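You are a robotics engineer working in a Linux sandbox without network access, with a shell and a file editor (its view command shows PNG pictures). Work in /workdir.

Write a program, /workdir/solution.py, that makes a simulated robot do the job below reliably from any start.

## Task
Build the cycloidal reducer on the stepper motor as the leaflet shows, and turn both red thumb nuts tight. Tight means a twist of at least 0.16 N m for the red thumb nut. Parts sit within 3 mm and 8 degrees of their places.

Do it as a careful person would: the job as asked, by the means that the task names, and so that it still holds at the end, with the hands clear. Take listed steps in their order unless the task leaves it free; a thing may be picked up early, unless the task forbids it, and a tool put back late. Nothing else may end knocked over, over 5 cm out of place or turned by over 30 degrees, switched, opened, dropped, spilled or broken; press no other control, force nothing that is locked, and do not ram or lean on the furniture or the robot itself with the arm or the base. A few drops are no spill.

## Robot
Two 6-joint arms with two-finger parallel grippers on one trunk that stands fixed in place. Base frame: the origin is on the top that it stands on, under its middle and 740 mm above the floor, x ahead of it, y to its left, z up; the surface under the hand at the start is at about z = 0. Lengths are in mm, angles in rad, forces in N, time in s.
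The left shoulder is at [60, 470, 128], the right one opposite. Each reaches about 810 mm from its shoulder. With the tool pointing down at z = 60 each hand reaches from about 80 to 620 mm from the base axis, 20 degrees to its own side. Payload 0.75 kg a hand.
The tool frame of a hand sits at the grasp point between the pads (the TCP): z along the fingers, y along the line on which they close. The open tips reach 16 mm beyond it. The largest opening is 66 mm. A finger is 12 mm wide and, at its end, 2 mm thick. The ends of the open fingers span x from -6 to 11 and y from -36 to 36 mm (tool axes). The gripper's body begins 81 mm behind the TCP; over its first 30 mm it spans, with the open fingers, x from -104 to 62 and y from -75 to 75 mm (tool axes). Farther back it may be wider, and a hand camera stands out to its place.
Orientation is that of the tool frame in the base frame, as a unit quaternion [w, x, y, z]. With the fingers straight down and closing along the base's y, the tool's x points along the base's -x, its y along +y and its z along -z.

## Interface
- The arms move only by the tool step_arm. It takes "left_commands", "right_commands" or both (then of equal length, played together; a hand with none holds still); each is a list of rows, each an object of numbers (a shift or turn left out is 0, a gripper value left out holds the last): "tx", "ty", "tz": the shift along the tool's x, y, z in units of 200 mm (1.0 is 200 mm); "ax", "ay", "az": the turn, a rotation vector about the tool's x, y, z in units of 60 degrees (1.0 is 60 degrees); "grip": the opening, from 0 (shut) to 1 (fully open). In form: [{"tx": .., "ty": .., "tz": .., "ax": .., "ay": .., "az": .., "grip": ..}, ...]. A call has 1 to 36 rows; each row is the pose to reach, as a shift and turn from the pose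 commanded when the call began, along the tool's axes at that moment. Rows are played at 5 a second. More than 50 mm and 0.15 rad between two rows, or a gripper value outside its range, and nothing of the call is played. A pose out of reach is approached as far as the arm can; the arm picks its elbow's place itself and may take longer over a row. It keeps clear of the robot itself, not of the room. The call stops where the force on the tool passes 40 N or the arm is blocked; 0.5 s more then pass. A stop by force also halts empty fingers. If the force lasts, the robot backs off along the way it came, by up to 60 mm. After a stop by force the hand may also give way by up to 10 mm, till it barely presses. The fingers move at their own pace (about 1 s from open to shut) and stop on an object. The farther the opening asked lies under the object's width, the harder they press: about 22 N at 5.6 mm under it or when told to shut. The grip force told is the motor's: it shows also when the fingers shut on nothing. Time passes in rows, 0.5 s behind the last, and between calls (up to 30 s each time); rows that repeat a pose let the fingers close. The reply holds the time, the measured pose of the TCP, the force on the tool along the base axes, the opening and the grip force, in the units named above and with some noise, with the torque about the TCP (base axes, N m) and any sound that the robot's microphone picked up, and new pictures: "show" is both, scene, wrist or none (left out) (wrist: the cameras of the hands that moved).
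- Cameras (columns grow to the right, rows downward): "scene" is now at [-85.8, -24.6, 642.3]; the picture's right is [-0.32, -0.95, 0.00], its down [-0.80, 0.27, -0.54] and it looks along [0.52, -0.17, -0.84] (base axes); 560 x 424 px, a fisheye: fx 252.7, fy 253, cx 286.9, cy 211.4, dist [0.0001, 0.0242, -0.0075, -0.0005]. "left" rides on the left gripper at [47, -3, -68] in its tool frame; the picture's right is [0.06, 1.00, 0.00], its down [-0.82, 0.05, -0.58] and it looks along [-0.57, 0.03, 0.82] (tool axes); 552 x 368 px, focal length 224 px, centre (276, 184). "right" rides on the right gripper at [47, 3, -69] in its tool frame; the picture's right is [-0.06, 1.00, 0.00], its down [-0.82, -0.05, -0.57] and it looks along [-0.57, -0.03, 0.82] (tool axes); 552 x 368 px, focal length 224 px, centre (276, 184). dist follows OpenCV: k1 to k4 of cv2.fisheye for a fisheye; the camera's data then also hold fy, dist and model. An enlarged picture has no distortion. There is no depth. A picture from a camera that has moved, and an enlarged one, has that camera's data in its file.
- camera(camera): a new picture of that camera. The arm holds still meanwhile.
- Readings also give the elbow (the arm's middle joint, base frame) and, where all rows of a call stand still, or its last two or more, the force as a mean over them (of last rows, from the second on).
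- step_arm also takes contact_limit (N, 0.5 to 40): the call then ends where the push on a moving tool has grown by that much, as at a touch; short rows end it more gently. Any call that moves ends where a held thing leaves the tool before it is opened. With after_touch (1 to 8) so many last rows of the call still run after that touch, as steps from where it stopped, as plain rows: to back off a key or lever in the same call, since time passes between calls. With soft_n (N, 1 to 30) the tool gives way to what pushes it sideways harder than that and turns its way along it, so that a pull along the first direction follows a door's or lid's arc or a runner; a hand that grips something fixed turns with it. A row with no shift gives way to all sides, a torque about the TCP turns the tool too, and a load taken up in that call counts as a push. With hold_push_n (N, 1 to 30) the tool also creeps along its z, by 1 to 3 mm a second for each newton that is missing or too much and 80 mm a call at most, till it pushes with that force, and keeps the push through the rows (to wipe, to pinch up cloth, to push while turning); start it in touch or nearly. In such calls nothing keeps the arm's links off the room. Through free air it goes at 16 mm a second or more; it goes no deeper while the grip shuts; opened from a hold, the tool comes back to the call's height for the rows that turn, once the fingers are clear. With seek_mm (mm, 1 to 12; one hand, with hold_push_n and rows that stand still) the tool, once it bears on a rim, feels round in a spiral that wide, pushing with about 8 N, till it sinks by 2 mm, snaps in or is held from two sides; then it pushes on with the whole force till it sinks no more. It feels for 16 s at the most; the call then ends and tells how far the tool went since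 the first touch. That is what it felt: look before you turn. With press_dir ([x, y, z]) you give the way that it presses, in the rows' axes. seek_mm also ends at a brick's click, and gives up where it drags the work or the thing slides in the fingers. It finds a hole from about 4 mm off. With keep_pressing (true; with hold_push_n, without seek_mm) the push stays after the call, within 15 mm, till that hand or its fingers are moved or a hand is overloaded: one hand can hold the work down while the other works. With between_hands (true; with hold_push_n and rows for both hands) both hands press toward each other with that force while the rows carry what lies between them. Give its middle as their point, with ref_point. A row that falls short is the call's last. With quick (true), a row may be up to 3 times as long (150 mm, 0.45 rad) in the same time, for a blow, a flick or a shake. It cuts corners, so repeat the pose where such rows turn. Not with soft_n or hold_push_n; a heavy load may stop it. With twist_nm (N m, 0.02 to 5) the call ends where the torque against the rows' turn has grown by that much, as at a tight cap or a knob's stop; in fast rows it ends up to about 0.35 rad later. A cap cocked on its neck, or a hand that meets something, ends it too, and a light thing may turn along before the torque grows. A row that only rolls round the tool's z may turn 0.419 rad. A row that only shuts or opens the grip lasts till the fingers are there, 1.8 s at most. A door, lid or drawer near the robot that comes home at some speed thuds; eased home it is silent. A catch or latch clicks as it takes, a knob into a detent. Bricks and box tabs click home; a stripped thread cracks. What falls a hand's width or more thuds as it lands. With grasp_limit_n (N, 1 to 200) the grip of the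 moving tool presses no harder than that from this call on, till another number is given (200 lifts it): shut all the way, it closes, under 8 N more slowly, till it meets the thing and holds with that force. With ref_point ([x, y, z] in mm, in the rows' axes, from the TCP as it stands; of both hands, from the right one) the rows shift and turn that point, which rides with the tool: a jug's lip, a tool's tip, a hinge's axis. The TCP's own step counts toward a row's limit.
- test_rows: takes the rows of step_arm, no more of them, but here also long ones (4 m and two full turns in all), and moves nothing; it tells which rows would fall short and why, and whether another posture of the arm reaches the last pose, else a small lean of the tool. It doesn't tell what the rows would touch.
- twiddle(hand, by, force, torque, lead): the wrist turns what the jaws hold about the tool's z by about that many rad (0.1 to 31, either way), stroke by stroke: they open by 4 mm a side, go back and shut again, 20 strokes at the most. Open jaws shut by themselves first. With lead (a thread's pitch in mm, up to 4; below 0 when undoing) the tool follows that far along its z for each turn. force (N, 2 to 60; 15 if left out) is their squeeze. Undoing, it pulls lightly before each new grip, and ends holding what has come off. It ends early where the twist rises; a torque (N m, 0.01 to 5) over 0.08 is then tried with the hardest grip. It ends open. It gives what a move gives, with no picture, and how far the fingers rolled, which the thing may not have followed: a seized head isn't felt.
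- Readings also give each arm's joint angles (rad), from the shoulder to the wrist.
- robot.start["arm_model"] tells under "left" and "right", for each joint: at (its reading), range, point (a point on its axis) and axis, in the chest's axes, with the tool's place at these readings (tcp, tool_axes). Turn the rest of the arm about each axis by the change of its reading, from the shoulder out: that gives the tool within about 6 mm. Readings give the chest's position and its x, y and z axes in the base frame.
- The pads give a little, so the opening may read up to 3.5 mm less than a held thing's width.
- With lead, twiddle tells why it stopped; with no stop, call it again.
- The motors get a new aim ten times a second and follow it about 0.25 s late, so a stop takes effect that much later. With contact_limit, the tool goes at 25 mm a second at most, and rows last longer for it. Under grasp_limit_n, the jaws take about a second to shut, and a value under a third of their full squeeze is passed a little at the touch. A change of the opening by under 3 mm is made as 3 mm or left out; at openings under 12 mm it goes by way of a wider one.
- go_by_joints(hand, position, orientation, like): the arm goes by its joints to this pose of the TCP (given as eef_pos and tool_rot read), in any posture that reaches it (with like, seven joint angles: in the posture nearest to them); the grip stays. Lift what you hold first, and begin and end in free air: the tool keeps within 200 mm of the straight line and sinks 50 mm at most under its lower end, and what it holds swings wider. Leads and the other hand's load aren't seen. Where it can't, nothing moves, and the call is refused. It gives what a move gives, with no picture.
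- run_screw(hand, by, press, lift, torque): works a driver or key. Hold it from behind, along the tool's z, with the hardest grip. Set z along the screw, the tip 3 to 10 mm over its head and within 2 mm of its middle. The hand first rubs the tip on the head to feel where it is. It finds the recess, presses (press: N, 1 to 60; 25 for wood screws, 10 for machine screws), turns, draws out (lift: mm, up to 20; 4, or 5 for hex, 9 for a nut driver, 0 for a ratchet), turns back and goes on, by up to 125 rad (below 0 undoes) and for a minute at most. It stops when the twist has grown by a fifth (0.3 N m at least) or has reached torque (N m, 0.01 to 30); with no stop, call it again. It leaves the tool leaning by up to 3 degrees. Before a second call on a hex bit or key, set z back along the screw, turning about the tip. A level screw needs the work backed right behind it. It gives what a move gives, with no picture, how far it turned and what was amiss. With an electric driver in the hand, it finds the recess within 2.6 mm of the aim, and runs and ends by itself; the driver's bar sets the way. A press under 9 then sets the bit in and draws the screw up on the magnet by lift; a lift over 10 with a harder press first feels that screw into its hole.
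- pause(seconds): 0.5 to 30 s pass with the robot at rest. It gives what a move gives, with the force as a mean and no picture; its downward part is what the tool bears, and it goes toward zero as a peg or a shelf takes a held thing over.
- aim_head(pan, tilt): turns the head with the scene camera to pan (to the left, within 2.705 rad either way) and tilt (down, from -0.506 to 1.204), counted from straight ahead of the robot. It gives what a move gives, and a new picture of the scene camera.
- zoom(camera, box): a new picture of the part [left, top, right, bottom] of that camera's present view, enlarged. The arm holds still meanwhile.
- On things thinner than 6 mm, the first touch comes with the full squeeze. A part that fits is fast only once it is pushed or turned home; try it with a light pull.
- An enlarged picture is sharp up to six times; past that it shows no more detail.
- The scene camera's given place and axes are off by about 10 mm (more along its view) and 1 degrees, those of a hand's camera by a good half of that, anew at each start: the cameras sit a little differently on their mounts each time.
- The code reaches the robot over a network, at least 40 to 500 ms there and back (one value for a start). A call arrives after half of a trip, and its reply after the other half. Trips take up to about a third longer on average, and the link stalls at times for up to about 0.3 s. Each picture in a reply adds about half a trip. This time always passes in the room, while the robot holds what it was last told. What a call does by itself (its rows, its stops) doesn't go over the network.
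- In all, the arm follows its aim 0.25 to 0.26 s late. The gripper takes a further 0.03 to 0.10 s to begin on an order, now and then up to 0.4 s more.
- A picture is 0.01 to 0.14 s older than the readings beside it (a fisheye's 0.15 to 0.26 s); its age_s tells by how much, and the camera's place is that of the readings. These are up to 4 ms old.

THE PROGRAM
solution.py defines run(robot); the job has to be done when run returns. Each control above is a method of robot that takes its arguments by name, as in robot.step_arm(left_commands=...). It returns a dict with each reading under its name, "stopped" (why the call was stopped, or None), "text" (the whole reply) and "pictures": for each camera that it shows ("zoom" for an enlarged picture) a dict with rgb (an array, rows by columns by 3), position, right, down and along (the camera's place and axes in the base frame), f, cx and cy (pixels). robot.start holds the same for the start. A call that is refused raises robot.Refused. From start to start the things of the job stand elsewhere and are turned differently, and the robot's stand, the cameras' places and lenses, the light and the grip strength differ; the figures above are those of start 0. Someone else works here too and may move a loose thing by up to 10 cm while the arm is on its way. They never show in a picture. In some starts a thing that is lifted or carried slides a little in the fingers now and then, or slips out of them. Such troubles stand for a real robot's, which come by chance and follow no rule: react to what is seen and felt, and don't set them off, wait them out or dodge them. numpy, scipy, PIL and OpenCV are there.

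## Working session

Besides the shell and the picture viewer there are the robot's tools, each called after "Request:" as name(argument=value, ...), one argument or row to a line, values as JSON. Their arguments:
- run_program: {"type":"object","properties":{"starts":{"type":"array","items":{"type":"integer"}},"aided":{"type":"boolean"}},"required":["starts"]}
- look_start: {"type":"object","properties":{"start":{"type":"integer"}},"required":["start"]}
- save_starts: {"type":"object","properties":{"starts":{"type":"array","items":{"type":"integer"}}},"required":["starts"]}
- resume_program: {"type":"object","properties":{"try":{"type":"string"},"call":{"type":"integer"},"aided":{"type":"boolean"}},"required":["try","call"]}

Start 0 reads:
t: 0.0
left_eef_pos: [273.4, 94.1, 277.1]
left_tool_rot: [-0.006, 0.002, 1.0, 0.01]
left_force: [-0.4, 0.0, -0.4]
left_wrist_torque: [-0.02, -0.04, -0.03]
left_finger_gap: 65.9
left_grasp_force: 0.0
left_joint angles: [1.054, 0.309, 0.0, 0.988, 0.002, 1.868, 1.051]
left_elbow: [133.0, 341.0, 396.1]
right_eef_pos: [305.7, -176.6, 251.8]
right_tool_rot: [-0.007, -0.003, 1.0, -0.009]
right_force: [-0.3, 0.2, 0.9]
right_wrist_torque: [0.02, -0.05, -0.01]
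right_finger_gap: 65.9
right_grasp_force: 0.0
right_joint angles: [0.874, 0.098, 0.0, 1.37, 0.0, 1.696, 0.867]
right_elbow: [117.1, -401.9, 421.0]
chest position: [0.1, 0.2, 128.1]
chest axes: [[1.0, 0.0, 0.0], [0.0, 1.0, 0.0], [0.0, 0.0, 1.0]]
head pan, tilt: [-0.321, 0.997]
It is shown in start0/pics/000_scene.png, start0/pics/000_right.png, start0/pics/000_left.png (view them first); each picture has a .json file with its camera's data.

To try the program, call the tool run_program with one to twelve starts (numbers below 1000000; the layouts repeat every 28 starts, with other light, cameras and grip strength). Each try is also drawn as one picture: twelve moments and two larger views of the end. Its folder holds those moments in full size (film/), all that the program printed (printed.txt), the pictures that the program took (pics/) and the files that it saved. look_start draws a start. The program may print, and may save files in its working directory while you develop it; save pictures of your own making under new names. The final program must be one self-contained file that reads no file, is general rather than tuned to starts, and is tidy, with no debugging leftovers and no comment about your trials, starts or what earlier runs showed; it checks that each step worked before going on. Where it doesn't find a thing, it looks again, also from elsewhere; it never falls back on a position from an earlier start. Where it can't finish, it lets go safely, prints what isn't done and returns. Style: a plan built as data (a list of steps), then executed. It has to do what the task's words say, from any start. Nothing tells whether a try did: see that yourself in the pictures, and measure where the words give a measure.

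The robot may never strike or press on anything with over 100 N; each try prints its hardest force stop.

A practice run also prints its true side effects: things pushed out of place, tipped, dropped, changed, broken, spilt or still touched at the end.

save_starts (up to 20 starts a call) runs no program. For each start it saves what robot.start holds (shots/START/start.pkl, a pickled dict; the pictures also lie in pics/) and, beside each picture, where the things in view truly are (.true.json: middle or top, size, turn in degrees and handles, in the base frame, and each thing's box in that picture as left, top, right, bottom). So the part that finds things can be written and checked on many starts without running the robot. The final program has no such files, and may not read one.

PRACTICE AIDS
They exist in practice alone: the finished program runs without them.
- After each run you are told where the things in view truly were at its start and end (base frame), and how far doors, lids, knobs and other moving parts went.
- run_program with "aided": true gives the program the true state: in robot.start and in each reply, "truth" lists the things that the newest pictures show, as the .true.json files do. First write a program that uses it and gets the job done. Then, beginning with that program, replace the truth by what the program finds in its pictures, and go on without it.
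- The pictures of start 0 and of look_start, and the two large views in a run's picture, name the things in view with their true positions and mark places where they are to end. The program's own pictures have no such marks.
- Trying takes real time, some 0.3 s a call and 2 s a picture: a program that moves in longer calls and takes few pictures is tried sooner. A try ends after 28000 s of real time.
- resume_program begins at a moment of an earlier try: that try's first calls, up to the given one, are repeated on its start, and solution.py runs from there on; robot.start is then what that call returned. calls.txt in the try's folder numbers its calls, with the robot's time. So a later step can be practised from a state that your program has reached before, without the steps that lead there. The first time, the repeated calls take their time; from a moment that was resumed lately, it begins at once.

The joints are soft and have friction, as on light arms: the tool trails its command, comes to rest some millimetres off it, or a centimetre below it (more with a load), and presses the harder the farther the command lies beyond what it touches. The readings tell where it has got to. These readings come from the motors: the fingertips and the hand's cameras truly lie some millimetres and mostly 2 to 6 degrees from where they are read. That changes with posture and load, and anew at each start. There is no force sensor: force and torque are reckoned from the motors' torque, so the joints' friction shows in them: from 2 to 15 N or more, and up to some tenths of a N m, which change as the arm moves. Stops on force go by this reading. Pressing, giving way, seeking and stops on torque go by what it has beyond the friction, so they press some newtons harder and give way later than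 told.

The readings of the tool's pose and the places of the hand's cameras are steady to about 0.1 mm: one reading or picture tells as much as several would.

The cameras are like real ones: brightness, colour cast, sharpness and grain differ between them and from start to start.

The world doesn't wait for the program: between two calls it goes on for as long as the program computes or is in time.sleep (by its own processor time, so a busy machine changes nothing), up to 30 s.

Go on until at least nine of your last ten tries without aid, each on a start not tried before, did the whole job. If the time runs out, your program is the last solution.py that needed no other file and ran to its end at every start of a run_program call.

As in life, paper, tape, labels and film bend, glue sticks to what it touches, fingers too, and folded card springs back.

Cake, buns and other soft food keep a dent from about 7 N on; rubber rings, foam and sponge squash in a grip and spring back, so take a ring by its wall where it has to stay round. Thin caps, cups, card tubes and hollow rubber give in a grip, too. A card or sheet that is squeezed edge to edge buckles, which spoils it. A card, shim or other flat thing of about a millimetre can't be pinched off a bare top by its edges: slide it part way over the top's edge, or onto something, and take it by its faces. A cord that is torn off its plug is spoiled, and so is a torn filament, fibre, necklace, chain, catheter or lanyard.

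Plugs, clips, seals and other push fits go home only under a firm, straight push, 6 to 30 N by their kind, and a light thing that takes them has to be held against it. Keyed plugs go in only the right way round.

```bash
cd /workdir; ls -laR . | head -60; cat start0/pics/*.json; nproc; free -g; python3 -V
```

```text
.:
total 16
drwxr-xr-x  4 agent agent 4096 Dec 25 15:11 .
drwxr-xr-x 22 root  root  4096 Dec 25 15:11 ..
drwxr-xr-x  2 agent agent 4096 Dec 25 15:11 pics
drwxr-xr-x  3 agent agent 4096 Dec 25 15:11 start0

./pics:
total 8
drwxr-xr-x 2 agent agent 4096 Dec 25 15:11 .
drwxr-xr-x 4 agent agent 4096 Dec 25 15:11 ..

./start0:
total 12
drwxr-xr-x 3 agent agent 4096 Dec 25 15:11 .
drwxr-xr-x 4 agent agent 4096 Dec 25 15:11 ..
drwxr-xr-x 2 agent agent 4096 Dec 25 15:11 pics

./start0/pics:
total 1040
drwxr-xr-x 2 agent agent   4096 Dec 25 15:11 .
drwxr-xr-x 3 agent agent   4096 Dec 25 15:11 ..
-rw-r--r-- 1 agent agent    193 Jan  1  1970 000_left.json
-rw-r--r-- 1 agent agent 347462 Jan  1  1970 000_left.png
-rw-r--r-- 1 agent agent    197 Jan  1  1970 000_right.json
-rw-r--r-- 1 agent agent 307332 Jan  1  1970 000_right.png
-rw-r--r-- 1 agent agent    273 Jan  1  1970 000_scene.json
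-rw-r--r-- 1 agent agent 384352 Jan  1  1970 000_scene.png
{"position": [227.9, 89.5, 346.8], "right": [-0.0552, 0.9982, 0.0211], "down": [0.8236, 0.0336, 0.5662], "along": [0.5645, 0.0486, -0.824], "f": 223.5, "cx": 276.0, "cy": 184.0, "age_s": 0.052}{"position": [259.3, -172.4, 321.4], "right": [0.0543, 0.9984, -0.0169], "down": [0.8247, -0.0353, 0.5646], "along": [0.563, -0.0446, -0.8252], "f": 223.5, "cx": 276.0, "cy": 184.0, "age_s": 0.019}{"position": [-85.8, -24.6, 642.3], "right": [-0.3159, -0.9488, 0.0], "down": [-0.7964, 0.2652, -0.5435], "along": [0.5157, -0.1717, -0.8394], "f": 252.7, "cx": 286.9, "cy": 211.4, "fy": 253.0, "dist": [0.0001, 0.0242, -0.0075, -0.0005], "model": "fisheye", "age_s": 0.252}2
               total        used        free      shared  buff/cache   available
Mem:               3           0           3           0           0           3
Swap:              0           0           0
Python 3.13.15
```

View /workdir/start0/pics/000_scene.png

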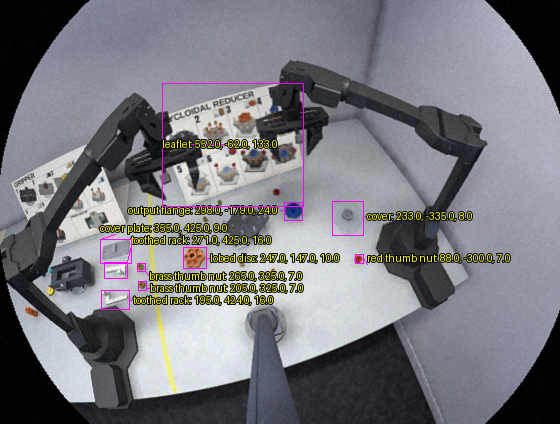

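View /workdir/start0/pics/000_right.png

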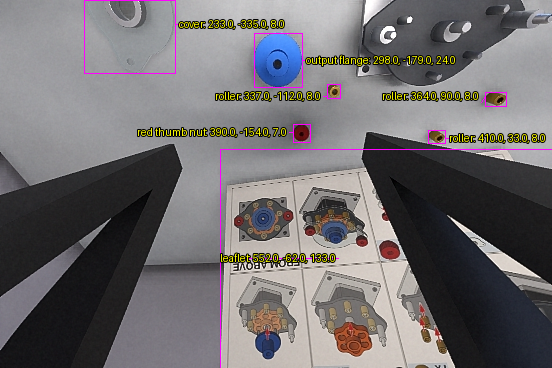

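View /workdir/start0/pics/000_left.png

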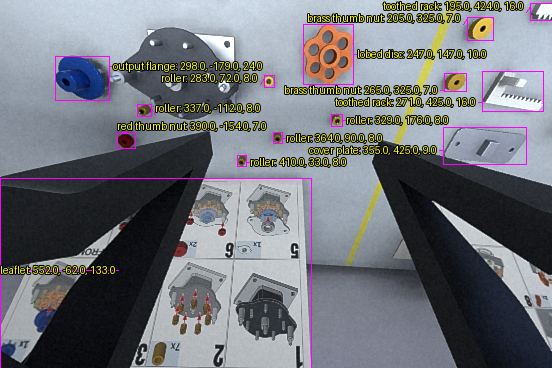

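Request:
save_starts(
  starts=[0,1,2,3,4,5,6,7,8,9,10,11,12,13],
)

```text
shots/0: start.pkl, pics/000_scene.true.json, pics/000_right.true.json, pics/000_left.true.json
shots/1: start.pkl, pics/000_scene.true.json, pics/000_right.true.json, pics/000_left.true.json
shots/2: start.pkl, pics/000_scene.true.json, pics/000_right.true.json, pics/000_left.true.json
shots/3: start.pkl, pics/000_scene.true.json, pics/000_right.true.json, pics/000_left.true.json
shots/4: start.pkl, pics/000_scene.true.json, pics/000_right.true.json, pics/000_left.true.json
shots/5: start.pkl, pics/000_scene.true.json, pics/000_right.true.json, pics/000_left.true.json
shots/6: start.pkl, pics/000_scene.true.json, pics/000_right.true.json, pics/000_left.true.json
shots/7: start.pkl, pics/000_scene.true.json, pics/000_right.true.json, pics/000_left.true.json
shots/8: start.pkl, pics/000_scene.true.json, pics/000_right.true.json, pics/000_left.true.json
shots/9: start.pkl, pics/000_scene.true.json, pics/000_right.true.json, pics/000_left.true.json
shots/10: start.pkl, pics/000_scene.true.json, pics/000_right.true.json, pics/000_left.true.json
shots/11: start.pkl, pics/000_scene.true.json, pics/000_right.true.json, pics/000_left.true.json
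shots/12: start.pkl, pics/000_scene.true.json, pics/000_right.true.json, pics/000_left.true.json
shots/13: start.pkl, pics/000_scene.true.json, pics/000_right.true.json, pics/000_left.true.json
```

```bash
cd /workdir; ls -R shots | head -40; cat shots/0/pics/*scene.true.json
```

```text
shots:
0
1
10
11
12
13
2
3
4
5
6
7
8
9

shots/0:
pics
start.pkl

shots/0/pics:
000_left.json
000_left.png
000_left.true.json
000_right.json
000_right.png
000_right.true.json
000_scene.json
000_scene.png
000_scene.true.json

shots/1:
pics
start.pkl

shots/1/pics:
000_left.json
000_left.png
000_left.true.json
000_right.json
{"time_s": 0.0, "things": [{"name": "roller", "centre": [329.0, 176.0, 8.0], "size": [13.0, 13.0, 16.0], "yaw": 151.0, "tilt": 0, "foot_top_z": [0.0, 16.0]}, {"name": "roller", "centre": [283.0, 72.0, 8.0], "size": [13.0, 13.0, 16.0], "yaw": 23.0, "tilt": 0, "foot_top_z": [0.0, 16.0]}, {"name": "roller", "centre": [364.0, 90.0, 8.0], "size": [13.0, 13.0, 16.0], "yaw": 71.0, "tilt": 0, "foot_top_z": [0.0, 16.0]}, {"name": "roller", "centre": [337.0, -112.0, 8.0], "size": [13.0, 13.0, 16.0], "yaw": 73.0, "tilt": 0, "foot_top_z": [0.0, 16.0]}, {"name": "roller", "centre": [410.0, 33.0, 8.0], "size": [13.0, 13.0, 16.0], "yaw": 39.0, "tilt": 0, "foot_top_z": [0.0, 16.0]}, {"name": "lobed disc", "centre": [247.0, 147.0, 10.0], "size": [61.0, 68.0, 20.0], "yaw": -15.0, "tilt": 0, "foot_top_z": [0.0, 20.0], "box": [183, 247, 206, 268]}, {"name": "output flange", "centre": [298.0, -179.0, 24.0], "size": [54.0, 54.0, 47.0], "yaw": 145.0, "tilt": 0, "foot_top_z": [0.0, 47.0], "box": [284, 202, 302, 220]}, {"name": "cover", "centre": [233.0, -335.0, 8.0], "size": [134.0, 94.0, 16.0], "yaw": -25.0, "tilt": 0, "foot_top_z": [0.0, 16.0], "box": [332, 201, 363, 235]}, {"name": "red thumb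 nut", "centre": [88.0, -300.0, 7.0], "size": [22.0, 22.0, 13.0], "yaw": -45.0, "tilt": 0, "foot_top_z": [0.0, 13.0], "box": [355, 254, 363, 263]}, {"name": "red thumb nut", "centre": [390.0, -154.0, 7.0], "size": [22.0, 22.0, 13.0], "yaw": 1.0, "tilt": 0, "foot_top_z": [0.0, 13.0]}, {"name": "leaflet", "centre": [552.0, -62.0, 133.0], "size": [420.0, 193.0, 265.0], "yaw": -85.0, "tilt": 0, "foot_top_z": [0.0, 265.0], "box": [162, 83, 303, 206]}, {"name": "brass thumb nut", "centre": [265.0, 325.0, 7.0], "size": [22.0, 22.0, 13.0], "yaw": 90.0, "tilt": 0, "foot_top_z": [0.0, 13.0], "box": [137, 263, 145, 271]}, {"name": "brass thumb nut", "centre": [205.0, 325.0, 7.0], "size": [22.0, 22.0, 13.0], "yaw": 90.0, "tilt": 0, "foot_top_z": [0.0, 13.0], "box": [138, 281, 146, 290]}, {"name": "toothed rack", "centre": [271.0, 425.0, 16.0], "size": [83.0, 41.0, 32.0], "yaw": 86.0, "tilt": 0, "foot_top_z": [0.0, 32.0], "box": [104, 262, 127, 278]}, {"name": "cover plate", "centre": [355.0, 425.0, 9.0], "size": [52.0, 114.0, 17.0], "yaw": -2.0, "tilt": 0, "foot_top_z": [0.0, 17.0], "box": [100, 239, 131, 263]}, {"name": "toothed rack", "centre": [195.0, 424.0, 16.0], "size": [83.0, 41.0, 32.0], "yaw": -87.0, "tilt": 0, "foot_top_z": [0.0, 32.0], "box": [101, 290, 129, 309]}]}
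```

```bash
cd /workdir; cat > showtruth.py <<'E'
import json,sys,glob
for s in sys.argv[1:]:
    seen={}
    for f in glob.glob(f'shots/{s}/pics/*.true.json'):
        d=json.load(open(f))
        for t in d['things']:
            seen[(t['name'],tuple(t['centre']))]=t
        for k in d:
            if k not in('things','time_s'): print(k,d[k])
    print('start',s)
    for k in sorted(seen):
        t=seen[k]
        print('  ',{a:b for a,b in t.items() if a!='box'})
E
python3 showtruth.py 0 1 2; python3 -c "
import pickle
d=pickle.load(open('shots/0/start.pkl','rb'))
for k,v in d.items():
    if k!='pictures': print(k,v)
for k,v in d['pictures'].items(): print(k,{a:b for a,b in v.items() if a!='rgb'})
"
```

```text
start 0
   {'name': 'brass thumb nut', 'centre': [205.0, 325.0, 7.0], 'size': [22.0, 22.0, 13.0], 'yaw': 90.0, 'tilt': 0, 'foot_top_z': [0.0, 13.0]}
   {'name': 'brass thumb nut', 'centre': [265.0, 325.0, 7.0], 'size': [22.0, 22.0, 13.0], 'yaw': 90.0, 'tilt': 0, 'foot_top_z': [0.0, 13.0]}
   {'name': 'cover', 'centre': [233.0, -335.0, 8.0], 'size': [134.0, 94.0, 16.0], 'yaw': -25.0, 'tilt': 0, 'foot_top_z': [0.0, 16.0]}
   {'name': 'cover plate', 'centre': [355.0, 425.0, 9.0], 'size': [52.0, 114.0, 17.0], 'yaw': -2.0, 'tilt': 0, 'foot_top_z': [0.0, 17.0]}
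   {'name': 'leaflet', 'centre': [552.0, -62.0, 133.0], 'size': [420.0, 193.0, 265.0], 'yaw': -85.0, 'tilt': 0, 'foot_top_z': [0.0, 265.0]}
   {'name': 'lobed disc', 'centre': [247.0, 147.0, 10.0], 'size': [61.0, 68.0, 20.0], 'yaw': -15.0, 'tilt': 0, 'foot_top_z': [0.0, 20.0]}
   {'name': 'output flange', 'centre': [298.0, -179.0, 24.0], 'size': [54.0, 54.0, 47.0], 'yaw': 145.0, 'tilt': 0, 'foot_top_z': [0.0, 47.0]}
   {'name': 'red thumb nut', 'centre': [88.0, -300.0, 7.0], 'size': [22.0, 22.0, 13.0], 'yaw': -45.0, 'tilt': 0, 'foot_top_z': [0.0, 13.0]}
   {'name': 'red thumb nut', 'centre': [390.0, -154.0, 7.0], 'size': [22.0, 22.0, 13.0], 'yaw': 1.0, 'tilt': 0, 'foot_top_z': [0.0, 13.0]}
   {'name': 'roller', 'centre': [283.0, 72.0, 8.0], 'size': [13.0, 13.0, 16.0], 'yaw': 23.0, 'tilt': 0, 'foot_top_z': [0.0, 16.0]}
   {'name': 'roller', 'centre': [329.0, 176.0, 8.0], 'size': [13.0, 13.0, 16.0], 'yaw': 151.0, 'tilt': 0, 'foot_top_z': [0.0, 16.0]}
   {'name': 'roller', 'centre': [337.0, -112.0, 8.0], 'size': [13.0, 13.0, 16.0], 'yaw': 73.0, 'tilt': 0, 'foot_top_z': [0.0, 16.0]}
   {'name': 'roller', 'centre': [364.0, 90.0, 8.0], 'size': [13.0, 13.0, 16.0], 'yaw': 71.0, 'tilt': 0, 'foot_top_z': [0.0, 16.0]}
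   {'name': 'roller', 'centre': [410.0, 33.0, 8.0], 'size': [13.0, 13.0, 16.0], 'yaw': 39.0, 'tilt': 0, 'foot_top_z': [0.0, 16.0]}
   {'name': 'toothed rack', 'centre': [195.0, 424.0, 16.0], 'size': [83.0, 41.0, 32.0], 'yaw': -87.0, 'tilt': 0, 'foot_top_z': [0.0, 32.0]}
   {'name': 'toothed rack', 'centre': [271.0, 425.0, 16.0], 'size': [83.0, 41.0, 32.0], 'yaw': 86.0, 'tilt': 0, 'foot_top_z': [0.0, 32.0]}
start 1
   {'name': 'brass thumb nut', 'centre': [255.0, 375.0, 7.0], 'size': [22.0, 22.0, 13.0], 'yaw': 90.0, 'tilt': 0, 'foot_top_z': [0.0, 13.0]}
   {'name': 'brass thumb nut', 'centre': [315.0, 375.0, 7.0], 'size': [22.0, 22.0, 13.0], 'yaw': 90.0, 'tilt': 0, 'foot_top_z': [0.0, 13.0]}
   {'name': 'cover', 'centre': [265.0, -256.0, 8.0], 'size': [134.0, 94.0, 16.0], 'yaw': -69.0, 'tilt': 0, 'foot_top_z': [0.0, 16.0]}
   {'name': 'leaflet', 'centre': [567.0, 36.0, 133.0], 'size': [420.0, 193.0, 265.0], 'yaw': -87.0, 'tilt': 0, 'foot_top_z': [0.0, 265.0]}
   {'name': 'lobed disc', 'centre': [207.0, 243.0, 10.0], 'size': [61.0, 68.0, 20.0], 'yaw': 99.0, 'tilt': 0, 'foot_top_z': [0.0, 20.0]}
   {'name': 'output flange', 'centre': [332.0, 113.0, 24.0], 'size': [54.0, 54.0, 47.0], 'yaw': -22.0, 'tilt': 0, 'foot_top_z': [0.0, 47.0]}
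   {'name': 'red thumb nut', 'centre': [245.0, 59.0, 7.0], 'size': [22.0, 22.0, 13.0], 'yaw': -25.0, 'tilt': 0, 'foot_top_z': [0.0, 13.0]}
   {'name': 'red thumb nut', 'centre': [452.0, -272.0, 7.0], 'size': [22.0, 22.0, 13.0], 'yaw': -169.0, 'tilt': 0, 'foot_top_z': [0.0, 13.0]}
   {'name': 'roller', 'centre': [229.0, 129.0, 8.0], 'size': [13.0, 13.0, 16.0], 'yaw': -8.0, 'tilt': 0, 'foot_top_z': [0.0, 16.0]}
   {'name': 'roller', 'centre': [286.0, -74.0, 8.0], 'size': [13.0, 13.0, 16.0], 'yaw': 99.0, 'tilt': 0, 'foot_top_z': [0.0, 16.0]}
   {'name': 'roller', 'centre': [331.0, 264.0, 8.0], 'size': [13.0, 13.0, 16.0], 'yaw': 102.0, 'tilt': 0, 'foot_top_z': [0.0, 16.0]}
   {'name': 'roller', 'centre': [397.0, 61.0, 8.0], 'size': [13.0, 13.0, 16.0], 'yaw': -86.0, 'tilt': 0, 'foot_top_z': [0.0, 16.0]}
   {'name': 'roller', 'centre': [411.0, -5.0, 8.0], 'size': [13.0, 13.0, 16.0], 'yaw': 108.0, 'tilt': 0, 'foot_top_z': [0.0, 16.0]}
   {'name': 'roller', 'centre': [468.0, 295.0, 8.0], 'size': [13.0, 13.0, 16.0], 'yaw': 10.0, 'tilt': 0, 'foot_top_z': [0.0, 16.0]}
   {'name': 'toothed rack', 'centre': [244.0, 475.0, 16.0], 'size': [83.0, 41.0, 32.0], 'yaw': -87.0, 'tilt': 0, 'foot_top_z': [0.0, 32.0]}
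   {'name': 'toothed rack', 'centre': [320.0, 476.0, 16.0], 'size': [83.0, 41.0, 32.0], 'yaw': 86.0, 'tilt': 0, 'foot_top_z': [0.0, 32.0]}
start 2
   {'name': 'brass thumb nut', 'centre': [205.0, 325.0, 7.0], 'size': [22.0, 22.0, 13.0], 'yaw': 90.0, 'tilt': 0, 'foot_top_z': [0.0, 13.0]}
   {'name': 'brass thumb nut', 'centre': [265.0, 325.0, 7.0], 'size': [22.0, 22.0, 13.0], 'yaw': 90.0, 'tilt': 0, 'foot_top_z': [0.0, 13.0]}
   {'name': 'cover', 'centre': [302.0, -280.0, 8.0], 'size': [134.0, 94.0, 16.0], 'yaw': 136.0, 'tilt': 0, 'foot_top_z': [0.0, 16.0]}
   {'name': 'cover plate', 'centre': [355.0, 425.0, 9.0], 'size': [52.0, 114.0, 17.0], 'yaw': -2.0, 'tilt': 0, 'foot_top_z': [0.0, 17.0]}
   {'name': 'leaflet', 'centre': [544.0, 590.0, 133.0], 'size': [420.0, 193.0, 265.0], 'yaw': -90.0, 'tilt': 0, 'foot_top_z': [0.0, 265.0]}
   {'name': 'leaflet', 'centre': [548.0, -13.0, 133.0], 'size': [420.0, 193.0, 265.0], 'yaw': -92.0, 'tilt': 0, 'foot_top_z': [0.0, 265.0]}
   {'name': 'lobed disc', 'centre': [307.0, 85.0, 10.0], 'size': [61.0, 68.0, 20.0], 'yaw': -57.0, 'tilt': 0, 'foot_top_z': [0.0, 20.0]}
   {'name': 'output flange', 'centre': [178.0, 12.0, 24.0], 'size': [54.0, 54.0, 47.0], 'yaw': 48.0, 'tilt': 0, 'foot_top_z': [0.0, 47.0]}
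   {'name': 'red thumb nut', 'centre': [286.0, -141.0, 7.0], 'size': [22.0, 22.0, 13.0], 'yaw': 41.0, 'tilt': 0, 'foot_top_z': [0.0, 13.0]}
   {'name': 'red thumb nut', 'centre': [332.0, -142.0, 7.0], 'size': [22.0, 22.0, 13.0], 'yaw': 93.0, 'tilt': 0, 'foot_top_z': [0.0, 13.0]}
   {'name': 'roller', 'centre': [329.0, 208.0, 8.0], 'size': [13.0, 13.0, 16.0], 'yaw': -122.0, 'tilt': 0, 'foot_top_z': [0.0, 16.0]}
   {'name': 'roller', 'centre': [376.0, 70.0, 8.0], 'size': [13.0, 13.0, 16.0], 'yaw': 117.0, 'tilt': 0, 'foot_top_z': [0.0, 16.0]}
   {'name': 'toothed rack', 'centre': [195.0, 424.0, 16.0], 'size': [83.0, 41.0, 32.0], 'yaw': -87.0, 'tilt': 0, 'foot_top_z': [0.0, 32.0]}
   {'name': 'toothed rack', 'centre': [271.0, 425.0, 16.0], 'size': [83.0, 41.0, 32.0], 'yaw': 86.0, 'tilt': 0, 'foot_top_z': [0.0, 32.0]}
stopped None
text t: 0.0
left_eef_pos: [273.4, 94.1, 277.1]
left_tool_rot: [-0.006, 0.002, 1.0, 0.01]
left_force: [-0.4, 0.0, -0.4]
left_wrist_torque: [-0.02, -0.04, -0.03]
left_finger_gap: 65.9
left_grasp_force: 0.0
left_joint angles: [1.054, 0.309, 0.0, 0.988, 0.002, 1.868, 1.051]
left_elbow: [133.0, 341.0, 396.1]
right_eef_pos: [305.7, -176.6, 251.8]
right_tool_rot: [-0.007, -0.003, 1.0, -0.009]
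right_force: [-0.3, 0.2, 0.9]
right_wrist_torque: [0.02, -0.05, -0.01]
right_finger_gap: 65.9
right_grasp_force: 0.0
right_joint angles: [0.874, 0.098, 0.0, 1.37, 0.0, 1.696, 0.867]
right_elbow: [117.1, -401.9, 421.0]
chest position: [0.1, 0.2, 128.1]
chest axes: [[1.0, 0.0, 0.0], [0.0, 1.0, 0.0], [0.0, 0.0, 1.0]]
head pan, tilt: [-0.321, 0.997]
t 0.0
left_eef_pos [273.4, 94.1, 277.1]
left_tool_rot [-0.006, 0.002, 1.0, 0.01]
left_force [-0.4, 0.0, -0.4]
left_wrist_torque [-0.02, -0.04, -0.03]
left_finger_gap 65.9
left_grasp_force 0.0
left_joint angles [1.054, 0.309, 0.0, 0.988, 0.002, 1.868, 1.051]
left_elbow [133.0, 341.0, 396.1]
right_eef_pos [305.7, -176.6, 251.8]
right_tool_rot [-0.007, -0.003, 1.0, -0.009]
right_force [-0.3, 0.2, 0.9]
right_wrist_torque [0.02, -0.05, -0.01]
right_finger_gap 65.9
right_grasp_force 0.0
right_joint angles [0.874, 0.098, 0.0, 1.37, 0.0, 1.696, 0.867]
right_elbow [117.1, -401.9, 421.0]
chest position [0.1, 0.2, 128.1]
chest axes [[1.0, 0.0, 0.0], [0.0, 1.0, 0.0], [0.0, 0.0, 1.0]]
head pan, tilt [-0.321, 0.997]
arm_model {'left': {'at': [1.05418, 0.30927, 0.0, 0.98786, 0.0014, 1.86785, 1.04982], 'range': [[-3.05433, 3.05433], [-1.81514, 1.22173], [0.0, 0.0], [0.03491, 3.10669], [-3.05433, 3.05433], [-1.8326, 2.19911], [-3.05433, 3.05433]], 'point': [[60.0, 470.0, -48.0], [60.0, 470.0, 0.0], [60.0, 470.0, 0.0], [133.1, 341.3, 267.7], [228.2, 173.8, 321.7], [275.8, 90.1, 348.7], [274.5, 92.2, 244.0]], 'axis': [[0.0, 0.0, -1.0], [0.8695, 0.4939, 0.0], [0.0, 0.0, 0.0], [0.8695, 0.4939, 0.0], [-0.4756, 0.8372, -0.2702], [0.8697, 0.4936, -0.0013], [0.0127, -0.0197, 0.9997]], 'slides': [False, False, False, False, False, False, False], 'tcp': [273.3, 94.1, 149.0], 'tool_axes': [[-0.9999, 0.0039, 0.012], [0.0041, 0.9998, 0.0197], [-0.012, 0.0197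, -0.9997]]}, 'right': {'at': [0.87389, 0.09861, 0.0, 1.36939, 0.00052, 1.69594, 0.8676], 'range': [[-3.05433, 3.05433], [-1.81514, 1.22173], [0.0, 0.0], [0.03491, 3.10669], [-3.05433, 3.05433], [-1.8326, 2.19911], [-3.05433, 3.05433]], 'point': [[60.0, -470.0, -48.0], [60.0, -470.0, 0.0], [60.0, -470.0, 0.0], [117.0, -401.9, 292.7], [244.7, -249.4, 313.3], [308.5, -173.1, 323.5], [307.0, -174.9, 218.8]], 'axis': [[0.0, 0.0, 1.0], [-0.7668, 0.6419, 0.0], [0.0, 0.0, 0.0], [-0.7668, 0.6419, 0.0], [0.6385, 0.7627, 0.1027], [-0.7668, 0.6419, 0.0005], [-0.0147, -0.0167, -0.9998]], 'slides': [False, False, False, False, False, False, False], 'tcp': [305.7, -176.5, 123.8], 'tool_axes': [[-0.9999, -0.0054, 0.014], [-0.0056, 0.9998, -0.0166], [-0.0139, -0.0167, -0.9998]]}}
scene {'position': array([-85.8, -24.6, 642.3]), 'right': array([-0.3159, -0.9488,  0.    ]), 'down': array([-0.7964,  0.2652, -0.5435]), 'along': array([ 0.5157, -0.1717, -0.8394]), 'f': 252.7, 'cx': 286.9, 'cy': 211.4, 'fy': 253.0, 'dist': array([ 0.0001,  0.0242, -0.0075, -0.0005]), 'model': 'fisheye', 'age_s': 0.252}
right {'position': array([ 259.3, -172.4,  321.4]), 'right': array([ 0.0543,  0.9984, -0.0169]), 'down': array([ 0.8247, -0.0353,  0.5646]), 'along': array([ 0.563 , -0.0446, -0.8252]), 'f': 223.5, 'cx': 276.0, 'cy': 184.0, 'age_s': 0.019}
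left {'position': array([227.9,  89.5, 346.8]), 'right': array([-0.0552,  0.9982,  0.0211]), 'down': array([0.8236, 0.0336, 0.5662]), 'along': array([ 0.5645,  0.0486, -0.824 ]), 'f': 223.5, 'cx': 276.0, 'cy': 184.0, 'age_s': 0.052}
```

```bash
cd /workdir; python3 -c "
from PIL import Image
ims=[Image.open(f'shots/{s}/pics/000_scene.png') for s in range(9)]
W,H=ims[0].size
o=Image.new('RGB',(W*3,H*3))
for i,m in enumerate(ims): o.paste(m,((i%3)*W,(i//3)*H))
o.save('pics/m.png')
"
```

```text
(no output)
```

View /workdir/pics/m.png

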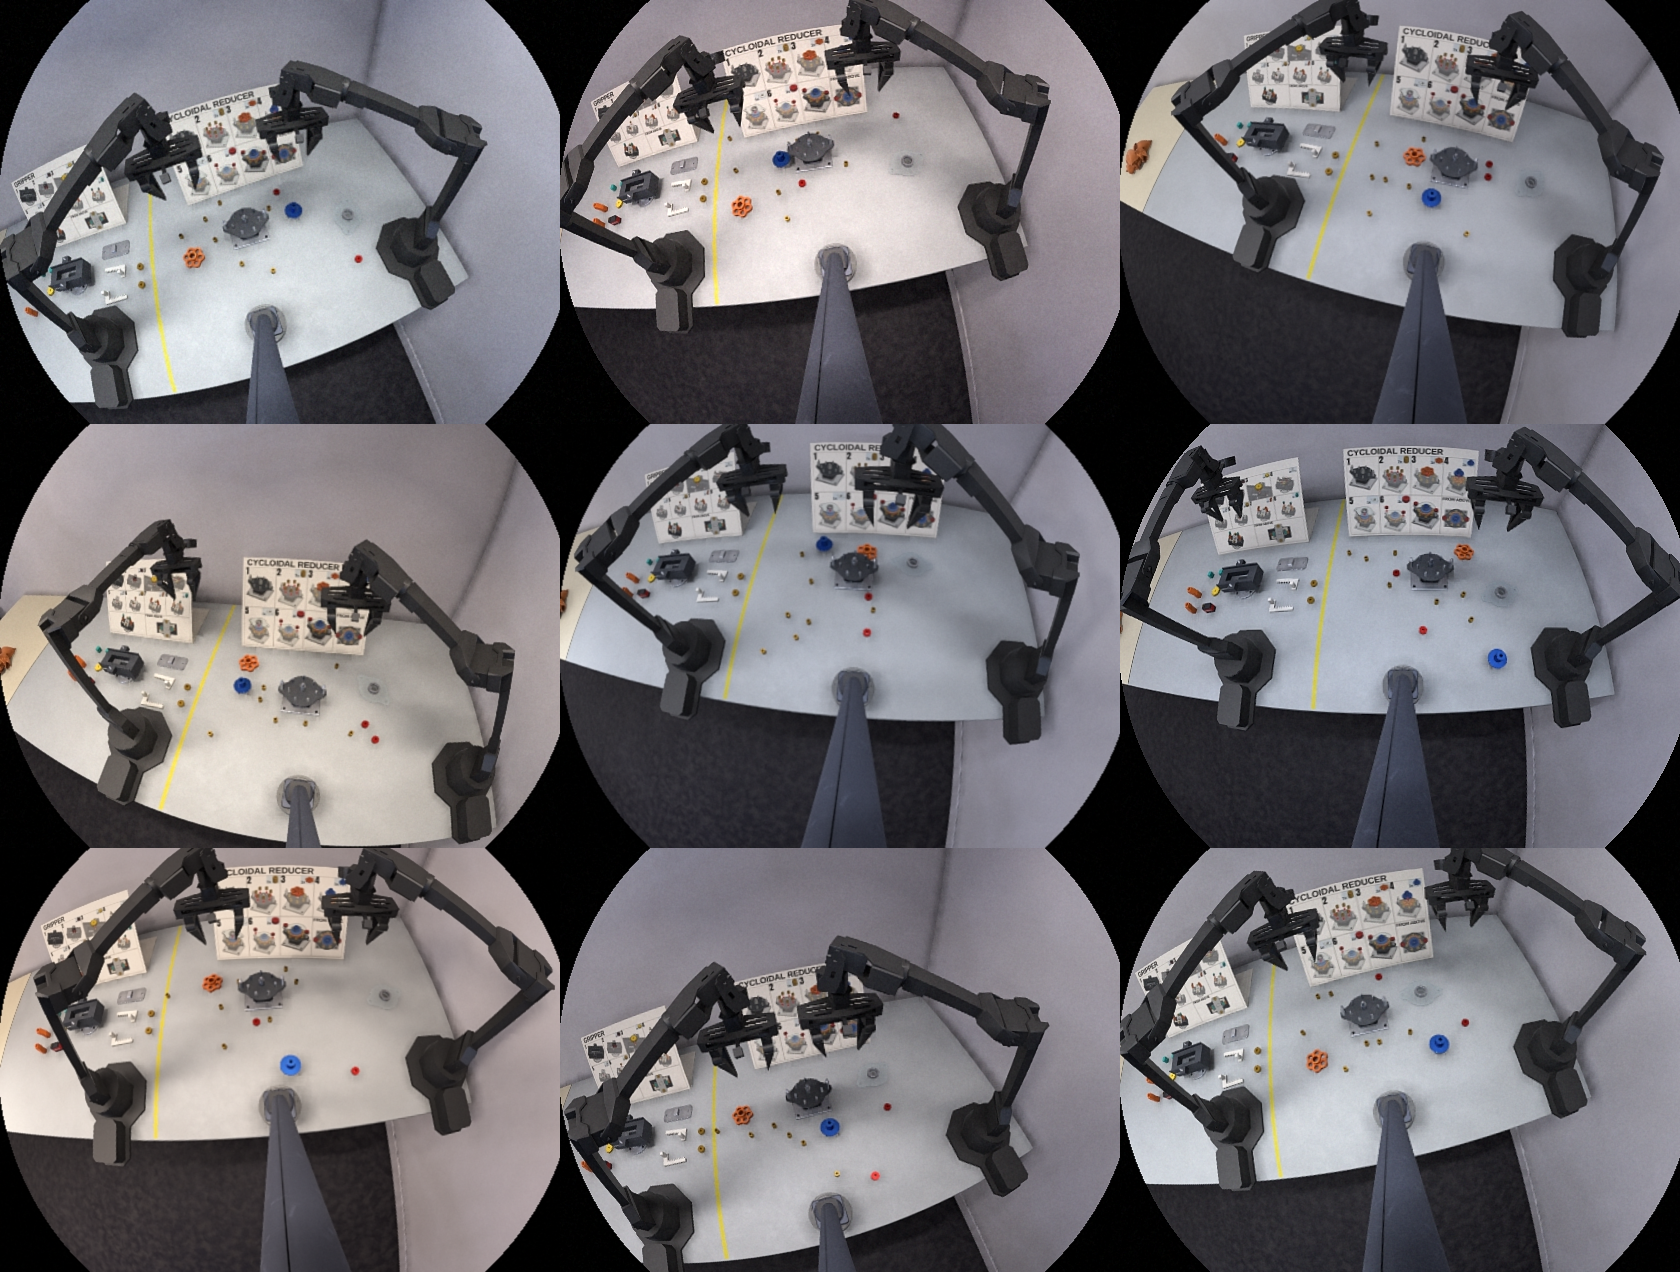

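```bash
cd /workdir; cat > solution.py <<'E'
import numpy as np
def run(robot):
    print(robot.start.get('truth'))
    for box in ([215,15,375,135],[220,35,295,85],[290,35,365,85],[220,70,295,120],[290,70,365,120],[275,115,350,175],[345,140,415,195],[345,210,410,260],[320,105,370,145]):
        r=robot.zoom(camera='scene',box=box)
        print(r['text'][:300])
        p=r['pictures']['zoom']; print({k:v for k,v in p.items() if k!='rgb'},p['rgb'].shape)
E
```

```text
(no output)
```

Request:
run_program(
  starts=[5],
  aided=true,
)

```text
start 5: the program ran to its end; ended at 3 s after 9 calls; force stops 0; side effects: none; picture: runs/002_start5/film.png
truly, at the start (base frame, mm): roller middle [268.0, -178.0, 8.0], turned -112.0 degrees; roller middle [429.0, 174.0, 8.0], turned -10.0 degrees; roller middle [300.0, 38.0, 8.0], turned -126.0 degrees; roller middle [242.0, -97.0, 8.0], turned 118.0 degrees; roller middle [402.0, 115.0, 8.0], turned -161.0 degrees; lobed disc middle [434.0, -202.0, 10.0], turned -179.0 degrees; output flange middle [68.0, -251.0, 24.0], turned -153.0 degrees; cover middle [277.0, -299.0, 8.0], turned -74.0 degrees; red thumb nut middle [342.0, 19.0, 7.0], turned -47.0 degrees; red thumb nut middle [154.0, -55.0, 7.0], turned -171.0 degrees; leaflet middle [593.0, 540.0, 133.0], turned -90.0 degrees; cover plate middle [405.0, 375.0, 9.0], turned -2.0 degrees; toothed rack middle [320.0, 376.0, 16.0], turned 86.0 degrees; toothed rack middle [244.0, 375.0, 16.0], turned -87.0 degrees; brass thumb nut middle [315.0, 275.0, 7.0], turned 90.0 degrees; brass thumb nut middle [255.0, 275.0, 7.0], turned 90.0 degrees
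truly, at the end (base frame, mm): roller middle [268.0, -178.0, 8.0], turned -112.0 degrees; roller middle [429.0, 174.0, 8.0], turned -10.0 degrees; roller middle [300.0, 38.0, 8.0], turned -126.0 degrees; roller middle [242.0, -97.0, 8.0], turned 118.0 degrees; roller middle [402.0, 115.0, 8.0], turned -161.0 degrees; lobed disc middle [434.0, -202.0, 10.0], turned -179.0 degrees; output flange middle [68.0, -251.0, 24.0], turned -153.0 degrees; cover middle [277.0, -299.0, 8.0], turned -74.0 degrees; red thumb nut middle [342.0, 19.0, 7.0], turned -47.0 degrees; red thumb nut middle [154.0, -55.0, 7.0], turned -171.0 degrees; leaflet middle [593.0, 540.0, 133.0], turned -90.0 degrees; cover plate middle [405.0, 375.0, 9.0], turned -2.0 degrees; toothed rack middle [320.0, 376.0, 16.0], turned 86.0 degrees; toothed rack middle [244.0, 375.0, 16.0], turned -87.0 degrees; brass thumb nut middle [315.0, 275.0, 7.0], turned 90.0 degrees; brass thumb nut middle [255.0, 275.0, 7.0], turned 90.0 degrees
]), 'down': array([-0.9267,  0.0228, -0.375 ]), 'along': array([ 0.3749, -0.0092, -0.927 ]), 'f': 676.0, 'cx': 249.1, 'cy': 731.1, 'age_s': 0.229} (560, 560, 3)
6.10 times; it has an f, cx and cy of its own
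{'position': array([-97.4,  -1.6, 629. ]), 'right': array([-0.0246, -0.9997,  0.    ]), 'down': array([-0.9267,  0.0228, -0.375 ]), 'along': array([ 0.3749, -0.0092, -0.927 ]), 'f': 1542.0, 'cx': 500.5, 'cy': 1360.1, 'age_s': 0.22} (560, 560, 3)
5.99 times; it has an f, cx and cy of its own
{'position': array([-97.4,  -1.6, 629. ]), 'right': array([-0.0246, -0.9997,  0.    ]), 'down': array([-0.9267,  0.0228, -0.375 ]), 'along': array([ 0.3749, -0.0092, -0.927 ]), 'f': 1512.6, 'cx': -20.0, 'cy': 1345.9, 'age_s': 0.215} (560, 560, 3)
6.53 times; it has an f, cx and cy of its own
{'position': array([-97.4,  -1.6, 629. ]), 'right': array([-0.0245, -0.9997,  0.    ]), 'down': array([-0.9267,  0.0228, -0.375 ]), 'along': array([ 0.3749, -0.0092, -0.927 ]), 'f': 1650.1, 'cx': 500.6, 'cy': 1119.8, 'age_s': 0.206} (560, 560, 3)
6.42 times; it has an f, cx and cy of its own
{'position': array([-97.4,  -1.6, 629. ]), 'right': array([-0.0245, -0.9997,  0.    ]), 'down': array([-0.9267,  0.0228, -0.375 ]), 'along': array([ 0.3749, -0.0092, -0.927 ]), 'f': 1623.5, 'cx': -20.7, 'cy': 1111.6, 'age_s': 0.23} (560, 560, 3)
6.98 times; it has an f, cx and cy of its own
{'position': array([-97.4,  -1.6, 629. ]), 'right': array([-0.0245, -0.9997,  0.    ]), 'down': array([-0.9267,  0.0228, -0.375 ]), 'along': array([ 0.3749, -0.0092, -0.927 ]), 'f': 1763.1, 'cx': 87.2, 'cy': 768.5, 'age_s': 0.222} (560, 560, 3)
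6.58 times; it has an f, cx and cy of its own
{'position': array([-97.4,  -1.6, 629. ]), 'right': array([-0.0245, -0.9997,  0.    ]), 'down': array([-0.9267,  0.0228, -0.375 ]), 'along': array([ 0.3749, -0.0092, -0.927 ]), 'f': 1662.4, 'cx': -389.5, 'cy': 598.9, 'age_s': 0.21} (560, 560, 3)
7.34 times; it has an f, cx and cy of its own
{'position': array([-97.4,  -1.6, 629. ]), 'right': array([-0.0245, -0.9997,  0.    ]), 'down': array([-0.9267,  0.0228, -0.375 ]), 'along': array([ 0.3749, -0.0092, -0.927 ]), 'f': 1854.6, 'cx': -434.5, 'cy': 89.4, 'age_s': 0.218} (560, 560, 3)
8.27 times; it has an f, cx and cy of its own
{'position': array([-97.4,  -1.6, 629. ]), 'right': array([-0.0245, -0.9997,  0.    ]), 'down': array([-0.9267,  0.0228, -0.375 ]), 'along': array([ 0.3749, -0.0092, -0.927 ]), 'f': 2089.0, 'cx': -240.5, 'cy': 1047.5, 'age_s': 0.209} (560, 560, 3)
```

```bash
cd /workdir; ls -R runs/002_start5; cat > mont.py <<'E'
import sys
from PIL import Image, ImageDraw
def mont(files,out,cols=3,scale=1.0):
    ims=[Image.open(f).convert('RGB') for f in files]
    ims=[m.resize((int(m.width*scale),int(m.height*scale)),Image.LANCZOS) for m in ims]
    W=max(m.width for m in ims);H=max(m.height for m in ims)
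    rows=(len(ims)+cols-1)//cols
    o=Image.new('RGB',(W*cols,H*rows))
    d=ImageDraw.Draw(o)
    for i,m in enumerate(ims):
        o.paste(m,((i%cols)*W,(i//cols)*H)); d.text(((i%cols)*W+3,(i//cols)*H+3),files[i].split('/')[-1],fill=(255,255,0))
    o.save(out)
if __name__=='__main__':
    mont(sys.argv[3:],'pics/m.png',int(sys.argv[1]),float(sys.argv[2]))
E
python3 mont.py 3 1 runs/002_start5/pics/*zoom*.png
```

```text
runs/002_start5:
calls.txt
film
film.png
pics
printed.txt
solution.py

runs/002_start5/film:
00_0s.png
01_0s.png
02_0s.png
03_0s.png
04_0s.png
05_0s.png
06_3s.png
07_3s.png
08_3s.png
09_3s.png
10_3s.png
11_3s.png

runs/002_start5/pics:
000_left.json
000_left.png
000_right.json
000_right.png
000_scene.json
000_scene.png
001_zoom.json
001_zoom.png
002_zoom.json
002_zoom.png
003_zoom.json
003_zoom.png
004_zoom.json
004_zoom.png
005_zoom.json
005_zoom.png
006_zoom.json
006_zoom.png
007_zoom.json
007_zoom.png
008_zoom.json
008_zoom.png
009_zoom.json
009_zoom.png
```

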